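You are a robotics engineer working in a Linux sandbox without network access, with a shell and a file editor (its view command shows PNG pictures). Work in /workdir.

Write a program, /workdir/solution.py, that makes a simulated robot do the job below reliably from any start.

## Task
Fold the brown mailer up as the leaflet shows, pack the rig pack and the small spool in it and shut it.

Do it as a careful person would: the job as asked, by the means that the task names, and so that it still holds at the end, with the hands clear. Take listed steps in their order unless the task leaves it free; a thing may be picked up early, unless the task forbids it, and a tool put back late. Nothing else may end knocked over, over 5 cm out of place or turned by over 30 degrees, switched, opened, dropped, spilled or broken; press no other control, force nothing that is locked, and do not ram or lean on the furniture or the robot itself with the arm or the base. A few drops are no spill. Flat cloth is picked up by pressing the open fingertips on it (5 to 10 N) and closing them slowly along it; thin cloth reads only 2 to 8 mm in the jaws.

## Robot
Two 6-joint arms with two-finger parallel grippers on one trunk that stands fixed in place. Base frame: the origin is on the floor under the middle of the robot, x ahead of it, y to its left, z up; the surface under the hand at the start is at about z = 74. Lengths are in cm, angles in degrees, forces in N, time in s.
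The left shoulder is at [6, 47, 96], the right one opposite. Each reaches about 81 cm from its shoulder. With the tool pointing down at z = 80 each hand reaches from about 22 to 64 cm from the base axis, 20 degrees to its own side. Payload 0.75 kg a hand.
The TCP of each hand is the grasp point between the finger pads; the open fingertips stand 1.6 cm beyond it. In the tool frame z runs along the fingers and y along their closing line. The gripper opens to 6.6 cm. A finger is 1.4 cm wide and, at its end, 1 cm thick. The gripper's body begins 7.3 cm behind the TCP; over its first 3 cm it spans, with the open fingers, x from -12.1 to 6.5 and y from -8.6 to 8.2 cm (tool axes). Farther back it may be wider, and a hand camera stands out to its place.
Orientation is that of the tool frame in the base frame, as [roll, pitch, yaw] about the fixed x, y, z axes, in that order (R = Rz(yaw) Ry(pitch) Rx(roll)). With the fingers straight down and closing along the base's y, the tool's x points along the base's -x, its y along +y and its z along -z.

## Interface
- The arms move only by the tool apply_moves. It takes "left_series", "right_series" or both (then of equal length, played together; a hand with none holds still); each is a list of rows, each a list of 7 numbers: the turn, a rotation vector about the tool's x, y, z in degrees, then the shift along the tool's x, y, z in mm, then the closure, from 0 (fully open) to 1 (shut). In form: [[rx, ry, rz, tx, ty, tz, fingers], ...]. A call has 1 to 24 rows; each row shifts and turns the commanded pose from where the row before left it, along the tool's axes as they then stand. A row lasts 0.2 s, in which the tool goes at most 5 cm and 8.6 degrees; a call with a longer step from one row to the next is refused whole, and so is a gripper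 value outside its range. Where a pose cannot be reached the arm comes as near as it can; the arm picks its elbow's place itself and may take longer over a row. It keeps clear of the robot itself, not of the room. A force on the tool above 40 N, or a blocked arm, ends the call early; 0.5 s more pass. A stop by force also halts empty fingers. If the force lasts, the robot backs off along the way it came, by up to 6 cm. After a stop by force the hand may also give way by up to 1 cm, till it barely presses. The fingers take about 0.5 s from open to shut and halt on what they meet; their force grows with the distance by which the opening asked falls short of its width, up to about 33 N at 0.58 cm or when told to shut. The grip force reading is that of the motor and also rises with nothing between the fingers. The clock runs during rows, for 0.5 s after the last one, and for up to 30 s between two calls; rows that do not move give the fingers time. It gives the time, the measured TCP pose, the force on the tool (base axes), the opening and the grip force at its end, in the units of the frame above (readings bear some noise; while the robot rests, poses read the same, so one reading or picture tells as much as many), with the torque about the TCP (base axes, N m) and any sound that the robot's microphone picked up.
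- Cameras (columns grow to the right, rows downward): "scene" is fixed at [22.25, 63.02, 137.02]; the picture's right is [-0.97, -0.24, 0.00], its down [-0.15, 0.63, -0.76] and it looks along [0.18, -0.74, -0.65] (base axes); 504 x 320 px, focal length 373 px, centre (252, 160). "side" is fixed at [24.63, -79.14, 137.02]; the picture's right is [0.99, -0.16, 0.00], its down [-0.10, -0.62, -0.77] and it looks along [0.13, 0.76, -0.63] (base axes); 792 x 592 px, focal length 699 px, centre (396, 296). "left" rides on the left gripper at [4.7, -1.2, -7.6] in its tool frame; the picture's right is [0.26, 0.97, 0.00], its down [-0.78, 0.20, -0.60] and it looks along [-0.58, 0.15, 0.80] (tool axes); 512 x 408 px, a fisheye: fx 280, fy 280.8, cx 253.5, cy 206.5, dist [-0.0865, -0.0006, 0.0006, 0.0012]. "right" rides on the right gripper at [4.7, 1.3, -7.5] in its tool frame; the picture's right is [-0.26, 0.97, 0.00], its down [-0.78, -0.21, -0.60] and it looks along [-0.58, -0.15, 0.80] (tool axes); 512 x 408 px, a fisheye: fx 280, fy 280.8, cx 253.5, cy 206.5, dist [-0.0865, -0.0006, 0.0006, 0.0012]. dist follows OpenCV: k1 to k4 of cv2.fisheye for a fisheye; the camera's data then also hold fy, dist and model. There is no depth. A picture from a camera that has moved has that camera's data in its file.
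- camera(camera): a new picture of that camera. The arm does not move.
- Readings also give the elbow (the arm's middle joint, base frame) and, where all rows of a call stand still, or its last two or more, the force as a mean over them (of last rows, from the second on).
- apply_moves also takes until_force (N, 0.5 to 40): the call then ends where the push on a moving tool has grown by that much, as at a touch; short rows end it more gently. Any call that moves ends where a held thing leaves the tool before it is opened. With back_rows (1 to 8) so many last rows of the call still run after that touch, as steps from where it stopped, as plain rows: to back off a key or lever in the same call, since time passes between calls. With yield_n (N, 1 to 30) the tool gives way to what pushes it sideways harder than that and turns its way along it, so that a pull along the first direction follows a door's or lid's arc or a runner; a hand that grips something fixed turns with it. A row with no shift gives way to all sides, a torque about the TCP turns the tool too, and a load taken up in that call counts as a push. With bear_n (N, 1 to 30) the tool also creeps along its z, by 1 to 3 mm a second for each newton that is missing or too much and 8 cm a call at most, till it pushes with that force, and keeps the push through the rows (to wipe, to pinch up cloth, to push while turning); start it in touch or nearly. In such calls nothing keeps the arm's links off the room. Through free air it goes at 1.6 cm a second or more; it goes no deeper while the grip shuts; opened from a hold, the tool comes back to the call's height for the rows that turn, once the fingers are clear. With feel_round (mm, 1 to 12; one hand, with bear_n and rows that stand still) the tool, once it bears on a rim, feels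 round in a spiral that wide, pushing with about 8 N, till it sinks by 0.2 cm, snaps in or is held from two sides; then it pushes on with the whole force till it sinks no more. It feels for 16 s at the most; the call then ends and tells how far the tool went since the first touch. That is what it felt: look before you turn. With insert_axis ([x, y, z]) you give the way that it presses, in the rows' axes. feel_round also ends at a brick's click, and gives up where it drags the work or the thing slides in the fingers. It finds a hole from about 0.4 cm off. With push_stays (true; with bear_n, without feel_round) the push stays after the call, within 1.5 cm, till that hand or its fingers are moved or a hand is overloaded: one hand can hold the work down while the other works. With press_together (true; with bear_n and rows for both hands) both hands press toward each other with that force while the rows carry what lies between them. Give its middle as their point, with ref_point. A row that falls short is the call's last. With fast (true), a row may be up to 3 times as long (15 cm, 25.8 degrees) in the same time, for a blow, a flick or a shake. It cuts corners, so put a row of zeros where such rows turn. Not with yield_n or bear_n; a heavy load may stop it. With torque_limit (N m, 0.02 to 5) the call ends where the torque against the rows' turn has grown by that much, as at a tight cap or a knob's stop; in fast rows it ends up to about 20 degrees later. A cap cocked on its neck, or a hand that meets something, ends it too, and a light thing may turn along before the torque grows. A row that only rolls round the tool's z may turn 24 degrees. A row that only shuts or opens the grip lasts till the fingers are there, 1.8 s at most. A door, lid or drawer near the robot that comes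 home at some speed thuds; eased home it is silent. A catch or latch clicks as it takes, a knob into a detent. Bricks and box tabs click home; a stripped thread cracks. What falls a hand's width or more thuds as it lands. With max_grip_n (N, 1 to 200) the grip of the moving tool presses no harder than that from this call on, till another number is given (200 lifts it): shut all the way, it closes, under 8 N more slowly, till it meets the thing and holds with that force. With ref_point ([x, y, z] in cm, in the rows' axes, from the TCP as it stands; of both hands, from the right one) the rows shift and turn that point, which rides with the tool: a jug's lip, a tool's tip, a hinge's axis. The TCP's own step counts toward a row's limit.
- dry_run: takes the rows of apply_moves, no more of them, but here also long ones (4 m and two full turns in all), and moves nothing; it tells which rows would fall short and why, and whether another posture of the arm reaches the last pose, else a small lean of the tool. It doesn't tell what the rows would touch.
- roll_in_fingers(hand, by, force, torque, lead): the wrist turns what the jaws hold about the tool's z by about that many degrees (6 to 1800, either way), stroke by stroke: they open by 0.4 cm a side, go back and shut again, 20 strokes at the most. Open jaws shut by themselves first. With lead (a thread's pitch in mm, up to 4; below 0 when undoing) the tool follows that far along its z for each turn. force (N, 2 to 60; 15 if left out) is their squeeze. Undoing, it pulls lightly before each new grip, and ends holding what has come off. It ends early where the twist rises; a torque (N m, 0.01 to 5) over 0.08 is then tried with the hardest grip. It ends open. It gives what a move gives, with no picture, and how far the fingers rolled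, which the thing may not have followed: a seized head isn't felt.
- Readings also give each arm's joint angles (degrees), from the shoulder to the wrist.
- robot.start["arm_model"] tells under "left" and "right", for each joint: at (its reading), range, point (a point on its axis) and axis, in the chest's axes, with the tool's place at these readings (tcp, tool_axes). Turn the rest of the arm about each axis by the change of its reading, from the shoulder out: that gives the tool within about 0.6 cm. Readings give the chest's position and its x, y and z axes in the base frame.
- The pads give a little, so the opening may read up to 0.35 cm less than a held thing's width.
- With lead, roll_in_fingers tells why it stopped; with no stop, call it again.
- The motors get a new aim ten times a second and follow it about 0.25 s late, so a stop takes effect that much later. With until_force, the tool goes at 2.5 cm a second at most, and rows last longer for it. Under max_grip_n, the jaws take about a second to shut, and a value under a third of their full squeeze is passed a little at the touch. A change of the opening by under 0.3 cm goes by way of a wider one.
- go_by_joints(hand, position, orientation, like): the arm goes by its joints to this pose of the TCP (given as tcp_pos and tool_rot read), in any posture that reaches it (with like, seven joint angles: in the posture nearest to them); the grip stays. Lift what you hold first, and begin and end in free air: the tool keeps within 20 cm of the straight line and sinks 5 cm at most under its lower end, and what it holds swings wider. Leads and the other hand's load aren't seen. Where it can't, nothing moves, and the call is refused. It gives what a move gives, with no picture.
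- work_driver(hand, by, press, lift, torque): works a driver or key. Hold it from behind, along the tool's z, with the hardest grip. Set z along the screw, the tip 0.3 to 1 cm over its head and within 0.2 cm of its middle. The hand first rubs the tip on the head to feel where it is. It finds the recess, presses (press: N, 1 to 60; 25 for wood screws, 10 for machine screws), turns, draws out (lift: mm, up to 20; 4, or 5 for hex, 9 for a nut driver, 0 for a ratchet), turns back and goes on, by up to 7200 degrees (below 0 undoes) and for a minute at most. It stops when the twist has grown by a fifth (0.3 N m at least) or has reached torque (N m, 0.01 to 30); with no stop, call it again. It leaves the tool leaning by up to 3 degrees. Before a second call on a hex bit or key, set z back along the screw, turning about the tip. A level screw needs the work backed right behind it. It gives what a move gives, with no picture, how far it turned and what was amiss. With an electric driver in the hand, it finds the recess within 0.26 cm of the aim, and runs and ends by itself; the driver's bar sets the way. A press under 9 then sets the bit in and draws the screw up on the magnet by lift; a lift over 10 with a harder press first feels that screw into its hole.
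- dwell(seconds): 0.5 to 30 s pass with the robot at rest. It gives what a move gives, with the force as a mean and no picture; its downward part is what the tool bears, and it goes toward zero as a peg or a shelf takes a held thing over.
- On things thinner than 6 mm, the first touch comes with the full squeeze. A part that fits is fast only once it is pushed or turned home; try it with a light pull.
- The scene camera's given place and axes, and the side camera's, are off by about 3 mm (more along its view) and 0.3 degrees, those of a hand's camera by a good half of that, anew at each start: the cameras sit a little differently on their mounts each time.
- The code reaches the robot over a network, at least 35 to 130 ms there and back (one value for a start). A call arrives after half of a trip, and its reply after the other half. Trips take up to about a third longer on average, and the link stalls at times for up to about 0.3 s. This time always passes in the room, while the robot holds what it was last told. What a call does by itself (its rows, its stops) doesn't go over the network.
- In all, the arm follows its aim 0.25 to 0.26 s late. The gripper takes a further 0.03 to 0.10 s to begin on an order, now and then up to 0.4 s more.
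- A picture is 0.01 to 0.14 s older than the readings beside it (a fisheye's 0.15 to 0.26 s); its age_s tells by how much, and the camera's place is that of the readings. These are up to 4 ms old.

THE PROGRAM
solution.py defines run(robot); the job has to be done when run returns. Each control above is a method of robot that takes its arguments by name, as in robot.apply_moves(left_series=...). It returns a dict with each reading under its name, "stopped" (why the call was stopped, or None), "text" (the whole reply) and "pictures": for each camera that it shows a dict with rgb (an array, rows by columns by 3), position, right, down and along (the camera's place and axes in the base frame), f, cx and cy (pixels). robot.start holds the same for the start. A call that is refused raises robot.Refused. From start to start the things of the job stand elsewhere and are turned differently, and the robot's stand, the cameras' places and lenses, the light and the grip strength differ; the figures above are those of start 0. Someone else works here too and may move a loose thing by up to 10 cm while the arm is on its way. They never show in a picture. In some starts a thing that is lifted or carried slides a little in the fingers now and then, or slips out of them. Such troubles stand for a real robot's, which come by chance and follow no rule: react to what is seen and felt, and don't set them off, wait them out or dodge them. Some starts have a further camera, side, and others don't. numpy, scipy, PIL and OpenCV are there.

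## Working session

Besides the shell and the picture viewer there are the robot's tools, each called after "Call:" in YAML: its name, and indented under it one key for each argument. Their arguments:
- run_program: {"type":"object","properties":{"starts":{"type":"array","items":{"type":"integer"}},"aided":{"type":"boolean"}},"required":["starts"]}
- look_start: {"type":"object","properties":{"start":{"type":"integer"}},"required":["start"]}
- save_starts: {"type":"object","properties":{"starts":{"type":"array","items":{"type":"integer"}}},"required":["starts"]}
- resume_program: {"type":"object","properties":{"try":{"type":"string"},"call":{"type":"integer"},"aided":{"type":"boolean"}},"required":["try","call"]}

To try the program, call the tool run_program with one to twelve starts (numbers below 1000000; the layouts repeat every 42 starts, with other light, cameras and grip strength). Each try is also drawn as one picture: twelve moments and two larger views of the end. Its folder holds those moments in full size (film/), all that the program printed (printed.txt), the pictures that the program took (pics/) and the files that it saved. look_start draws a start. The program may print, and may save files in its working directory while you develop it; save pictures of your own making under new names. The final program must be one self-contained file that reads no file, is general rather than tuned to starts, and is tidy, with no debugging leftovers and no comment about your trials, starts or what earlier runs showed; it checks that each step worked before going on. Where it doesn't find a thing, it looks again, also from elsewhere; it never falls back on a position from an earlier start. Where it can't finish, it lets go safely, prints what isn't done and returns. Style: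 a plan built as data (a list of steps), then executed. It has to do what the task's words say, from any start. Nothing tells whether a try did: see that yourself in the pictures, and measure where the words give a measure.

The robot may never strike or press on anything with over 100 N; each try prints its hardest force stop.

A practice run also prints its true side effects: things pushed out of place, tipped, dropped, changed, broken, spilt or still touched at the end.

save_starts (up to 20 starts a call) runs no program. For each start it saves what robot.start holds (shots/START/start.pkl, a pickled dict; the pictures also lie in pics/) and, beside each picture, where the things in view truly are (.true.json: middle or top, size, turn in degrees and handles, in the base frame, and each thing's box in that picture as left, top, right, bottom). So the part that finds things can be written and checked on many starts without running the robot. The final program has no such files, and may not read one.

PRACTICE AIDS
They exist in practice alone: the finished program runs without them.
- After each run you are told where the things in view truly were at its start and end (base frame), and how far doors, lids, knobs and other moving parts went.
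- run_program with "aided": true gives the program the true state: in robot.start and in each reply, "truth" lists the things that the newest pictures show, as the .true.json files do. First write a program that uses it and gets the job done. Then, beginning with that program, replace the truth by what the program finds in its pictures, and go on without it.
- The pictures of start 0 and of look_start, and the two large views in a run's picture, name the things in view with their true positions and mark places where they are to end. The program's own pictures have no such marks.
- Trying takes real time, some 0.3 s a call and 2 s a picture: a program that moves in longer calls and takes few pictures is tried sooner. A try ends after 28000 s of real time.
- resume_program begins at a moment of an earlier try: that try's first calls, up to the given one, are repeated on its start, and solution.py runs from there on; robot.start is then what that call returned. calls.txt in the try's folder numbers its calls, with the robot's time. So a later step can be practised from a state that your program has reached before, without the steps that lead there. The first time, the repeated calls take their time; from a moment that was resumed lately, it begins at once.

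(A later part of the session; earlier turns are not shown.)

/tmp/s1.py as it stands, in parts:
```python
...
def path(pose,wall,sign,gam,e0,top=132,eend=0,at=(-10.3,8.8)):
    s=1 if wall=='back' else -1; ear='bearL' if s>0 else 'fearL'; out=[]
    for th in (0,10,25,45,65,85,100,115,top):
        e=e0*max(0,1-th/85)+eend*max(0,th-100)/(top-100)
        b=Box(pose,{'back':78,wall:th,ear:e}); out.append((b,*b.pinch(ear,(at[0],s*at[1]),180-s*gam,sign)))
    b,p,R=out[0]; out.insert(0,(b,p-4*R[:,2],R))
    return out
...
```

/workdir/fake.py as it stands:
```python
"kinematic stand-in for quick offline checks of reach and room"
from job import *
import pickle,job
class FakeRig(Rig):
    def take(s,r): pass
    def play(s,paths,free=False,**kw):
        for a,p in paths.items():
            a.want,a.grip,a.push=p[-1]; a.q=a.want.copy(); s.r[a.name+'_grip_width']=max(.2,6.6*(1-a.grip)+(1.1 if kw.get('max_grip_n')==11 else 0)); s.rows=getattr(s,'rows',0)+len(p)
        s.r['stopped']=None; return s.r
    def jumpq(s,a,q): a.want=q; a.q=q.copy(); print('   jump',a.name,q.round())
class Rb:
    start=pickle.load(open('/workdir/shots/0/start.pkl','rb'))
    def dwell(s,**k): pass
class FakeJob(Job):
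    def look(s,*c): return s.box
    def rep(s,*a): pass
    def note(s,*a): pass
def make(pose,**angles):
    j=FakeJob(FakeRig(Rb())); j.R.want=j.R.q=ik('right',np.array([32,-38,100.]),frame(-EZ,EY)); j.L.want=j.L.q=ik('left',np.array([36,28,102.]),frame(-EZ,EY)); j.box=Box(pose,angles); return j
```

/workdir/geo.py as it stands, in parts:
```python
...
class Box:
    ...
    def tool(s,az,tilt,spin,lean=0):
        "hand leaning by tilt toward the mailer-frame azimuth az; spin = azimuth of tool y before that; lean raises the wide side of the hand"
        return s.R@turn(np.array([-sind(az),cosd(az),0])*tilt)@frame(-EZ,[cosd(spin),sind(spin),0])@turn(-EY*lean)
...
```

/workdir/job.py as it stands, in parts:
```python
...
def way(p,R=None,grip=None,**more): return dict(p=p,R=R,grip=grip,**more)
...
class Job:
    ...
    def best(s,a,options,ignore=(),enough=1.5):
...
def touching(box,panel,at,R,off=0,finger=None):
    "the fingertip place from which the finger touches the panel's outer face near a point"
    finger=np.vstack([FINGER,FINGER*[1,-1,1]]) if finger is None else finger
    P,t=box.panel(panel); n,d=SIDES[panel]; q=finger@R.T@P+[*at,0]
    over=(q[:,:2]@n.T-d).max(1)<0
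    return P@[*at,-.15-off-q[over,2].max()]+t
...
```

Call:
resume_program:
  try: "068_start13"
  call: 356
  aided: true

```text
start 13: the program ran to its end; ended at 569 s after 6 calls; force stops 0; side effects: none; picture: runs/069_start13/film.png
truly, at the start (base frame, cm): brown mailer middle [37.4, 14.4, 74.1], turned -76.0 degrees; rig pack middle [43.8, -16.5, 75.7], turned -98.0 degrees; brown mailer inside top [37.7, 14.5, 74.3], turned -76.0 degrees; small spool middle [34.6, -15.1, 75.7], turned -98.0 degrees; order board middle [39.3, -15.8, 74.4], turned -98.0 degrees; brown mailer right inner wall middle [41.8, -3.2, 74.1], turned to -0.0 degrees (shut 90.0, open 0.0); brown mailer right wall top middle [41.0, -0.2, 74.1], turned to -0.0 degrees (shut 90.0, open 0.0); brown mailer right front ear middle [32.3, 2.0, 74.1], turned to -0.0 degrees (shut 90.0, open 0.0); brown mailer right outer wall middle [40.2, 3.0, 74.1], turned to -0.0 degrees (shut 90.0, open 0.0); brown mailer right back ear middle [47.7, 5.9, 74.1], turned to 0.0 degrees (shut 90.0, open 0.0); brown mailer front wall middle [29.6, 12.4, 74.1], turned to 0.0 degrees (shut 90.0, open 0.0); brown mailer left front ear middle [27.1, 22.8, 74.1], turned to -0.0 degrees (shut 90.0, open 0.0); brown mailer left outer wall middle [34.5, 25.8, 74.1], turned to -0.0 degrees (shut 90.0, open 0.0); brown mailer back wall middle [45.2, 16.3, 74.1], turned to -0.0 degrees (shut 90.0, open 0.0); yellow beaded hook middle [27.7, -35.8, 75.6], turned -82.0 degrees; brown mailer left wall top middle [33.7, 28.9, 74.1], turned to -0.0 degrees (shut 90.0, open 0.0)
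truly, at the end (base frame, cm): brown mailer middle [30.1, 11.7, 74.1], turned -86.0 degrees; rig pack middle [43.8, -16.5, 75.7], turned -98.0 degrees; brown mailer inside top [30.5, 11.7, 74.3], turned -86.0 degrees; small spool middle [34.6, -15.1, 75.7], turned -98.0 degrees; brown mailer tuck flap middle [35.9, 12.1, 91.5], turned to 57.4 degrees (shut 90.0, open 0.0); brown mailer left lid wing middle [33.8, 19.7, 85.3], turned to 90.5 degrees (shut 90.0, open 0.0); brown mailer lid middle [36.4, 12.2, 84.8], turned to -15.9 degrees (shut 90.0, open 0.0); brown mailer left wall top middle [29.5, 20.2, 80.0], turned to 90.2 degrees (shut 90.0, open 0.0); brown mailer right lid wing middle [34.9, 4.5, 85.3], turned to 95.5 degrees (shut 90.0, open 0.0); brown mailer left inner wall middle [29.5, 19.8, 77.1], turned to 89.1 degrees (shut 90.0, open 0.0); brown mailer left outer wall middle [29.5, 20.5, 77.1], turned to 89.5 degrees (shut 90.0, open 0.0); brown mailer back wall middle [35.2, 12.1, 77.1], turned to 91.3 degrees (shut 90.0, open 0.0); brown mailer front wall middle [24.9, 11.3, 77.0], turned to 88.4 degrees (shut 90.0, open 0.0); brown mailer right wall top middle [30.7, 3.2, 79.9], turned to 94.8 degrees (shut 90.0, open 0.0); brown mailer right inner wall middle [30.7, 3.6, 77.1], turned to 84.5 degrees (shut 90.0, open 0.0); brown mailer right outer wall middle [30.7, 2.9, 77.1], turned to 89.5 degrees (shut 90.0, open 0.0)
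truly, parts that move: brown mailer right inner wall turns from 90 (shut) to 0 (open) degrees: -0 at the start, -0 to 84.5 on the way, 84.5 at the end; brown mailer right wall top turns from 90 (shut) to 0 (open) degrees: -0 at the start, -0 to 95 on the way, 94.8 at the end; brown mailer right front ear turns from 90 (shut) to 0 (open) degrees: -0 at the start, -0 to 89.4 on the way, 89.4 at the end; brown mailer right outer wall turns from 90 (shut) to 0 (open) degrees: -0 at the start, -0 to 89.5 on the way, 89.5 at the end; brown mailer right back ear turns from 90 (shut) to 0 (open) degrees: 0 at the start, 0 to 89.5 on the way, 89.5 at the end; brown mailer front wall turns from 90 (shut) to 0 (open) degrees: 0 at the start, 0 to 88.5 on the way, 88.4 at the end; brown mailer left front ear turns from 90 (shut) to 0 (open) degrees: -0 at the start, -0 to 89.4 on the way, 89.4 at the end; brown mailer left outer wall turns from 90 (shut) to 0 (open) degrees: -0 at the start, -0 to 89.5 on the way, 89.5 at the end
check 568 [-0.1 -0.1 -0.1] w2.7/0 [ 3  2 -2] wingL=90 outerR=90 bearR=90 front=88 back=91 tuck=57 bearL=89 wingR=96 outerL=90 topL=90 fearR=89 innerL=89 lid=-16 topR=95 innerR=84 fearL=89 [ 30.1  11.7 -86. ] 
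[(-9.0, 'reach', (38, 45, 0), False), (-9.0, 'reach', (38, 45, 0), True), (-9.0, 'reach', (38, 45, 45), False), (-9.0, 'reach', (38, 45, 45), True), (-9.0, 'reach', (38, 45, 90), False)]
  choice (25, 45, 0) False (np.float64(-5.1), 'joints')
STUCK no room
```

```bash
cd /workdir && cat > /tmp/t5.py <<'E'
import sys; sys.path.insert(0,'/workdir')
from fake import *
for pose in((30,12,-86),(31,11,-100),(33,12,-110),(33,14,-120),(36,14,-120),(33,8,-90)):
    j=make(pose,front=88,back=89,lid=-14,fearL=90,bearL=90,outerL=90,topL=90,innerL=90,fearR=90,bearR=90,outerR=90,topR=90,innerR=90,wingR=95,wingL=91,tuck=56); box=j.box
    for x in(1.5,4.5):
        options={}
        for az in(15,22,30,45):
            for tilt in(35,45,58):
                for spin in range(0,360,45):
                    R=box.tool(az,tilt,spin); p=touching(box,'back',(x,9.3),R,-.1); options[az,tilt,spin]=[way(p+2*box.R[:,1]-4*R[:,2],R,1),way(p)]
        f=j.best(j.R,options,('back',)); print(pose,x,f[1:4])
E
python /tmp/t5.py | sed 's/np.float64//g' | grep -v '^\['
```

```text
(30, 12, -86) 1.5 ((0.0, 'lid'), (22, 35, 180), False)
(30, 12, -86) 4.5 ((1.5, 'lid'), (15, 58, 315), False)
(31, 11, -100) 1.5 ((0.6, 'lid'), (30, 58, 0), True)
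(31, 11, -100) 4.5 ((1.5, 'lid'), (15, 58, 315), True)
(33, 12, -110) 1.5 ((0.9, 'lid'), (45, 58, 0), False)
(33, 12, -110) 4.5 ((1.6, 'lid'), (45, 58, 180), False)
(33, 14, -120) 1.5 ((0.9, 'lid'), (45, 58, 0), True)
(33, 14, -120) 4.5 ((1.6, 'lid'), (45, 58, 180), False)
(36, 14, -120) 1.5 ((0.9, 'lid'), (45, 58, 0), True)
(36, 14, -120) 4.5 ((1.6, 'lid'), (45, 58, 180), False)
(33, 8, -90) 1.5 (((0.5), 'joints'), (30, 58, 0), False)
(33, 8, -90) 4.5 ((1.5, 'lid'), (15, 58, 315), True)
```

```bash
cd /workdir; ls; wc -l *.py
```

```text
__pycache__
ck
core.py
dev.py
exp.py
fake.py
geo.py
job.py
last.sh
pics
runs
shots
solution.py
start0
tools
view
  264 core.py
   69 dev.py
  107 exp.py
   19 fake.py
   67 geo.py
  389 job.py
    7 solution.py
  922 total
```

```bash
cd /workdir; cat core.py
```

```text
import numpy as np, cv2, pickle, re
from scipy.spatial.transform import Rotation as Rot
from scipy.optimize import least_squares
from scipy.ndimage import map_coordinates
np.set_printoptions(precision=2,suppress=True,linewidth=170)
EX,EY,EZ=np.eye(3)
TABLE=74.0
def unit(v): v=np.asarray(v,float); return v/np.linalg.norm(v)
def turn(vec):
    return cv2.Rodrigues(np.radians(np.asarray(vec,float)))[0]
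def rot(axis,deg): return turn(unit(axis)*deg)
def rv(R): return np.degrees(Rot.from_matrix(R).as_rotvec())
def frame(z,y):
    z=unit(z); y=np.asarray(y,float); y=unit(y-z*(y@z)); return np.column_stack([np.cross(y,z),y,z])
def sind(a): return np.sin(np.radians(a))
def cosd(a): return np.cos(np.radians(a))
def wrap(a): return (a+180)%360-180
SH={'left':np.array([6,47,96.]),'right':np.array([6,-47,96.])}
SIGN={'left':-1,'right':1}
TOOL=np.array([[0,0,1.],[0,1,0],[-1,0,0]])
LO=np.array([-175,-104,2,-175,-105,-175.]);HI=np.array([175,70,178,175,126,175.])
TIP=1.6
def fk(h,q):
    s=SIGN[h]; A=turn(EZ*s*q[0]); e=SH[h]+A@turn(EY*q[1])@[5.955,0,30]; B=A@turn(EY*(q[1]+q[2]-90)); w=e+B@[30,0,0]
    R=B@turn(EX*s*q[3])@turn(EY*q[4])@turn(EX*s*q[5])@TOOL
    return w+19.97*R[:,2],R
def ik(h,p,R,near=None):
    s=SIGN[h]; w=np.asarray(p)-19.97*R[:,2]-SH[h]; az=np.degrees(np.arctan2(w[1],w[0])); r=np.hypot(w[0],w[1]); D=np.linalg.norm(w); L=30.585
    if D>60.55: return None
    q2=90-11.227-np.degrees(np.arctan2(w[2],r)+np.arccos((L*L+D*D-900)/(2*L*D)))
    q4=191.227-np.degrees(np.arccos((L*L+900-D*D)/(2*L*30)))
    M=(turn(EZ*az)@turn(EY*(q2+q4-90))).T@R@TOOL.T
    b=np.degrees(np.arccos(np.clip(M[0,0],-1,1))); a=np.degrees(np.arctan2(M[1,0],-M[2,0])); c=np.degrees(np.arctan2(M[0,1],M[0,2]))
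    sols=[np.array([s*az,q2,q4,s*a,b,s*c]),np.array([s*az,q2,q4,wrap(s*a+180),-b,wrap(s*c+180)])]
    return sols[0] if near is None else min(sols,key=lambda q:abs(q-near).sum())
def read_pose(r,h): return np.array(r[h+'_tcp_pos']), Rot.from_euler('xyz',r[h+'_tool_rot'],degrees=True).as_matrix()
def read_joints(r,h):
    q=np.delete(np.array(r[h+'_joint angles']),2); return q
def project(c,P):
    q=(np.asarray(P)-c['position'])@np.array([c['right'],c['down'],c['along']]).T
    if c.get('model')=='fisheye':
        r=np.hypot(q[...,0],q[...,1])+1e-9; th=np.minimum(np.arctan2(r,q[...,2]),1.6); k=c['dist']; t2=th*th
        d=th*(1+t2*(k[0]+t2*(k[1]+t2*(k[2]+t2*k[3]))))/r
        return np.stack([c['cx']+c['f']*d*q[...,0],c['cy']+c['fy']*d*q[...,1]],-1)
    z=np.maximum(q[...,2],1e-3)
    return np.stack([c['cx']+c['f']*q[...,0]/z,c['cy']+c['f']*q[...,1]/z],-1)
def moved(c,shift,R,about):
    o=dict(c); o['position']=about+R@(c['position']-about)+shift
    for k in('right','down','along'): o[k]=R@c[k]
    return o

def grav(h,q):
    "torque (Nm) that gravity puts on each joint, in the joint's + direction"
    s=SIGN[h]; A=turn(EZ*s*q[0]); e=A@turn(EY*q[1])@[5.955,0,30]; B=A@turn(EY*(q[1]+q[2]-90)); w=e+B@[30,0,0]; C=B@turn(EX*s*q[3]); R=C@turn(EY*q[4])@turn(EX*s*q[5])@TOOL
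    ax=[EZ*s,A[:,1],A[:,1],s*B[:,0],C[:,1],s*R[:,2]]; at=[0*e,0*e,e,w,w,w]
    ms=[(1,.79,.69*e),(2,.74,e+(w-e)*.62),(5,.75,w+R@[-.5,0,8.5])]
    return np.array([sum(m*.0981*((c-at[j])[0]*ax[j][1]-(c-at[j])[1]*ax[j][0]) for k,m,c in ms if k>=j) for j in range(6)])
class Arm:
    def __init__(s,name,r):
        s.name=name; s.cal=np.zeros(12); s.grip=0.
        s.aim=read_pose(r,name); s.q=read_joints(r,name); s.want=s.q.copy(); s.dir=np.zeros(6)
        s.edge=np.zeros((2,6)); s.seen=np.ones((2,6))
    def true(s,q,cal=None):
        "fingertip point and tool axes at the read joint angles q"
        cal=s.cal if cal is None else cal
        p,R=fk(s.name,q+cal[:6]); return p+cal[6:9]+TIP*R[:,2],R
    def solve(s,p,R,near=None):
        q=ik(s.name,p-s.cal[6:9]-TIP*R[:,2],R,None if near is None else near+s.cal[:6])
        if q is None: return None
        q=q-s.cal[:6]
        return q if (q>LO+1).all() and (q<HI-1).all() else None
    @property
    def goal(s): return s.true(s.want)
    @property
    def now(s): return s.true(s.q)
    def lag(s,q,d):
        "expected reading minus command for joints that last moved in direction d"
        g=grav(s.name,q)
        mid=np.array([0,.15,.35,0,0,0])+g*[0,.17,0,.7,.5,0]; half=np.array([.17,.55+.08*abs(g[1]),.45,.22,.22,.22])
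        return mid-d*half+s.edge[0]*(1+d)/2+s.edge[1]*(1-d)/2
    push=np.zeros(3)
    def commands(s,path):
        out=[]; at=s.q.copy(); d=s.dir.copy()
        for q,_,F in path:
            dq=q-at; mv=abs(dq)>.08
            d=np.where(mv,np.sign(dq),d); at=np.where(mv,q,at); e=d.copy(); bend=0
            if F.any():
                T=jacobian(s.name,q)[:3].T@F*1.8/np.pi; bend=T/KP
                e*=max(0,1-np.linalg.norm(F)/8)
            out.append((q-s.lag(q,e)+bend,d.copy()))
        return out

class Rig:
    def __init__(s,robot):
        s.robot=robot; s.r=robot.start; s.arms={h:Arm(h,s.r) for h in SH}; s.calls=0; s.log=[]
        s.L,s.R=s.arms['left'],s.arms['right']
    def __getstate__(s):
        return {k:v for k,v in s.__dict__.items() if k not in('robot','log')}
    def take(s,r):
        s.calls+=1; s.r={k:v for k,v in r.items() if k!='pictures'}
        for h,a in s.arms.items():
            q=read_joints(r,h); fine=ik(h,*read_pose(r,h),q)
            a.q=fine if fine is not None and abs(fine-q).max()<.3 else q
        extra=[l for l in r['text'].split('\n') if not l.startswith(('time','left_','right_','chest','left joints','right joints','stops so far'))]
        if extra or r['stopped']: print('   !!',[e[:170] for e in extra])
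    def jump(s,a,p,R):
        s.jumpq(a,a.solve(np.asarray(p,float),R,a.want))
    def jumpq(s,a,q):
        pc,Rc=fk(a.name,q)
        s.take(s.robot.go_by_joints(hand=a.name,position=pc.tolist(),orientation=Rot.from_matrix(Rc).as_euler('xyz',degrees=True).tolist(),like=np.insert(q,2,0).tolist()))
        a.aim=(pc,Rc); a.want=q; a.dir=np.zeros(6); a.push=np.zeros(3)
    def line(s,a,ways,step=3.,ang=6.):
        "joint rows through the fingertip poses ways"
        p,R=a.goal; g=a.grip; q=a.want; F=a.push; out=[]
        for w in ways:
            if not isinstance(w,dict): w=dict(zip(('p','R','grip','step'),w))
            get=lambda k,d:d if w.get(k) is None else w[k]
            p1,R1,g1,F1=np.asarray(get('p',p),float),get('R',R),get('grip',g),np.asarray(get('push',F),float)
            v=rv(R.T@R1); n=int(max(get('rows',1),np.ceil(np.linalg.norm(p1-p)/get('step',step)-1e-6),np.ceil(np.linalg.norm(v)/ang-1e-6)))
            for i in range(1,n+1):
                q=a.solve(p+(p1-p)*i/n,R@turn(v*i/n),q)
                if q is None: raise RuntimeError(f'{a.name} out of reach {p+(p1-p)*i/n}')
                out.append((q,g1,F+(F1-F)*i/n))
            p,R,g,F=p1,R1,g1,F1
        return out
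    def play(s,paths,free=False,**kw):
        n=max(len(p) for p in paths.values())
        paths={a:p+[p[-1]]*(n-len(p)) for a,p in paths.items()}
        cmds={a:a.commands(p) for a,p in paths.items()}
        rows={a:[] for a in paths}; marks=[]; aim={a:a.aim for a in paths}
        for i in range(n):
            to={a:fk(a.name,cmds[a][i][0]) for a in paths}
            k=int(np.ceil(max([1e-3]+[max(np.linalg.norm(to[a][0]-aim[a][0])/4.9,np.linalg.norm(rv(aim[a][1].T@to[a][1]))/8.5) for a in paths])))
            for j in range(k):
                for a in paths:
                    p,R=aim[a]; v=rv(R.T@to[a][1])/(k-j); d=(to[a][0]-p)/(k-j)
                    rows[a].append([float(x) for x in(*v,*(R.T@d*10),paths[a][i][1])]); aim[a]=(p+d,R@turn(v))
                marks.append((i,dict(aim)))
        for b in range(0,len(marks),24):
            before={a:a.q for a in paths}
            s.take(s.robot.apply_moves(**{a.name+'_series':rows[a][b:b+24] for a in paths},**kw))
            i,aims=marks[min(b+23,len(marks)-1)]
            for a in paths:
                a.aim=aims[a]; a.want,a.grip,a.push=paths[a][i]; a.dir=cmds[a][i][1]
                s.log.append((a.name,free,a.want,cmds[a][i][0],a.q,a.dir,s.r[a.name+'_ft_force']))
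                if free and b+24>=len(marks):
                    prev=paths[a][i-2][0] if i>=2 else before[a]
                    err=a.q-a.want
                    for j in range(6):
                        if (a.want[j]-prev[j])*a.dir[j]>.4 and abs(err[j])<2:
                            e=int(a.dir[j]<0); a.seen[e,j]+=1; a.edge[e,j]+=err[j]*max(.25,1/a.seen[e,j])
            if 'out of reach' in s.r['text']: raise RuntimeError('fell short')
            if s.r['stopped']:
                for a in paths: a.aim=read_pose(s.r,a.name); a.want=a.q.copy(); a.push=np.zeros(3)
                if 'left the tool' in s.r['stopped']:
                    i=marks[min(b+int(re.search(r'row (\d+)',s.r['stopped'])[1])-1,len(marks)-1)][0]
                    for a in paths: s.jumpq(a,cmds[a][i][0]); a.want,a.grip,a.push=paths[a][i]; a.dir=cmds[a][i][1]
                    return s.play({a:[(p[i][0],p[i][1]*.9,p[i][2])]+p[min(i+1,n-1):] for a,p in paths.items()},free,**kw)
                break
        return s.r
    def go(s,a,*ways,step=3.,ang=6.,free=False,**kw):
        return s.play({a:s.line(a,ways,step,ang)},free,**kw)
    def pic(s,cam):
        c=s.robot.camera(camera=cam); s.calls+=1; s.r['truth']=c.get('truth')
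        if 'heard' in c['text']: print('   !! (camera)',re.findall('heard.*',c['text']))
        p=c['pictures'][cam]
        if cam in s.arms: p['q']=s.arms[cam].q.copy(); p['hand']=cam
        return p
    def camera_of(s,p,cal=None):
        "the picture's camera at its calibrated place"
        a=s.arms[p['hand']]; cal=a.cal if cal is None else cal
        p0,R0=a.true(p['q'],np.zeros(12)); p1,R1=a.true(p['q'],cal)
        return moved(p,p1-p0+R1@cal[9:12],R1@R0.T,p0)

HALF=[(0,26.2),(5.1,26.2),(6.2,25.9),(7.0,25.1),(7.3,24),(7.3,21.05),(7.85,21.05),(7.85,20.35),(12.7,18.65),(12.7,15.5),(11.5,13.7),(10.3,12.4),(9,11.55),(8.4,11.2),(8.55,10.8),(10.8,10.65),(13.3,9.2),(13.3,6),(13.1,5.35),(14.7,5.3),(14.7,4.95),(20.95,4.6),(20.95,.95),(21.3,.9),(21.3,-.9),(20.95,-.95),(20.95,-4.6),(14.7,-4.95),(14.7,-5.3),(13.1,-5.35),(13.3,-6),(13.3,-9.15),(10.8,-10.6),(8.55,-10.75),(8.55,-10.95),(1.05,-10.95),(.75,-10.2),(0,-9.9)]
OUT=np.array(HALF+[(-x,y) for x,y in HALF[-2:0:-1]],float)
def samples(step=.5):
    P=[];N=[]
    for a,b in zip(OUT,np.roll(OUT,-1,0)):
        L=np.linalg.norm(b-a); n=int(L/step)
        if L<1: continue
        t=(b-a)/L
        for k in range(n): P.append([*(a+(b-a)*(k+.5)/n),0]); N.append([-t[1],t[0],0])
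    return np.array(P),np.array(N)
P2,N2=samples()
def brownness(rgb):
    im=cv2.GaussianBlur(rgb.astype(np.float32),(0,0),.8)
    return (im[...,0]-im[...,2])/(im.sum(-1)+30), im.sum(-1)
def fit_flat(c,pose,about,ranges=(34,26,18,12,8,5,3,3)):
    Rz=turn(EZ*pose[2]); N=N2@Rz.T; P=P2@Rz.T+[pose[0],pose[1],TABLE+.3]
    P[:,2]-=.25*(((c['position']-P)*N).sum(1)>0)
    f,lum=brownness(c['rgb']); x=np.zeros(6); dark=.55*np.percentile(lum,70)
    cam=lambda x:moved(c,x[:3],turn(x[3:]),about)
    for rng in ranges:
        m=cam(x); u=project(m,P); T=np.cross(N,EZ); t=project(m,P+T*.1)-u; n=np.c_[-t[:,1],t[:,0]]; n/=np.linalg.norm(n,axis=1,keepdims=True)+1e-9
        n*=np.sign((n*(project(m,P+N*.1)-u)).sum(1))[:,None]
        s=np.arange(-rng-3,rng+3.01,.5); uv=u[:,None]+n[:,None]*s[None,:,None]
        F=map_coordinates(f,[uv[...,1],uv[...,0]],order=1,cval=np.nan); L=map_coordinates(lum,[uv[...,1],uv[...,0]],order=1,cval=0)
        G=np.nan_to_num(np.where((L[:,12:]>dark)&(L[:,:-12]>dark),F[:,3:-9]-F[:,9:-3],0)); k=G.argmax(1); ok=(G.max(1)>.06)&((P-m['position'])@m['along']>1)
        w=np.maximum(G-.6*G.max(1,keepdims=True),0)*(abs(np.arange(G.shape[1])-k[:,None])<=5)
        tgt=u+n*((w*s[6:-6]).sum(1)/(w.sum(1)+1e-9))[:,None]
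        res=lambda x:np.r_[((project(cam(x),P[ok])-tgt[ok])*n[ok]).sum(1),x[:3]/2,x[3:]/10]
        r=least_squares(res,x,loss='cauchy',f_scale=max(.7,rng/5)); x=r.x
    e=abs(res(x)[:-6])
    return cam(x),int((e<1).sum()),np.linalg.inv(r.jac.T@r.jac)
def axes(c): return np.array([c['right'],c['down'],c['along']]).T
def calibrate(rig,a,shots):
    "shots: (picture, true camera, covariance)"
    sd=np.array([2,1,1,4,4,4,.7,.7,.7,.18,.18,.18])
    def res(cal,w=True):
        out=[]
        for p,c,cov in shots:
            m=rig.camera_of(p,cal); tip=a.true(p['q'],cal)[0]; D=axes(c)@axes(m).T
            e=np.r_[c['position']+D@(tip-m['position'])-tip,rv(D)]
            out.append(np.linalg.solve(np.linalg.cholesky(cov*2+np.diag([.1]*3+[.3]*3)**2),e) if w else e)
        return np.r_[np.ravel(out),cal/sd] if w else np.array(out)
    a.cal=least_squares(res,a.cal,loss='soft_l1',f_scale=2).x
    return res(a.cal,False)

def jacobian(h,q):
    p,R=fk(h,q); J=np.zeros((6,6))
    for j in range(6):
        e=np.zeros(6); e[j]=.01; p1,R1=fk(h,q+e); J[:,j]=np.r_[p1-p,rv(R1@R.T)]/.01
    return J
KP=np.array([2.6,4.4,5.5,.9,1.7,.5])
def drop(R,grip=1):
    "how far the lowest corner of the fingertips lies under their middle"
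    return .67*abs(R[2,0])+(.8+3.4*(1-grip))*abs(R[2,1])
def torques(a,F):
    return (jacobian(a.name,a.q)[:3].T@F)*180/np.pi/100
def raw(rig,cmds,still=2):
    ser={}
    for a,q in cmds.items():
        p,R=a.aim; p1,R1=fk(a.name,q)
        ser[a.name+'_series']=[[float(x) for x in(*rv(R.T@R1),*(R.T@(p1-p)*10),a.grip)]]+[[0,0,0,0,0,0,float(a.grip)]]*still
        a.aim=(p1,R1)
    rig.take(rig.robot.apply_moves(**ser))
    for a in cmds:
        if rig.r['stopped']: a.aim=read_pose(rig.r,a.name)
        a.want=a.q.copy()
def force(rig,a): return np.array(rig.r.get(a.name+'_mean force') or rig.r[a.name+'_ft_force'])
def press(rig,a,F,tries=4,tol=3):
    F=np.asarray(F,float)
    q=a.q-a.lag(a.q,np.zeros(6))+torques(a,F)/KP+[0,.4,.1,0,0,0]
    for i in range(tries):
        raw(rig,{a:q}); e=F+force(rig,a)
        print('   press',force(rig,a),a.now[0])
        if np.linalg.norm(e)<tol: break
        q=q+torques(a,e*min(1,8/np.linalg.norm(e)))/KP*.8
def both(rig,ways,**kw):
    return rig.play({a:rig.line(a,w) for a,w in ways.items()},**kw)

HINGES={'front':(None,(0,-5.15),(0,-1)),'back':(None,(0,5.15),(0,1)),'lid':('back',(0,10.95),(0,1)),'tuck':('lid',(0,20.96),(0,1))}
for side,sg in (('L',-1),('R',1)):
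    for name,parent,x in (('fear','front',8.5),('bear','back',8.5),('wing','lid',7.68),('outer',None,8.83),('top','outer'+side,14.62),('inner','top'+side,15.31)):
        HINGES[name+side]=(parent,(sg*x,0),(sg,0))
def place(panel,angles):
    "rotation and shift that take a point of the flat blank's middle plane to its folded place"
    if panel is None or panel=='base': return np.eye(3),np.array([0,0,.15])
    parent,at,out=HINGES[panel]; R,t=place(parent,angles); at=np.array([*at,0.])
    H=turn(np.array([out[1],-out[0],0.])*angles.get(panel,0))
    return R@H,t+R@(at-H@at)

def flipped(q): return np.r_[q[:3],wrap(q[3]+180),-q[4],wrap(q[5]+180)]
```

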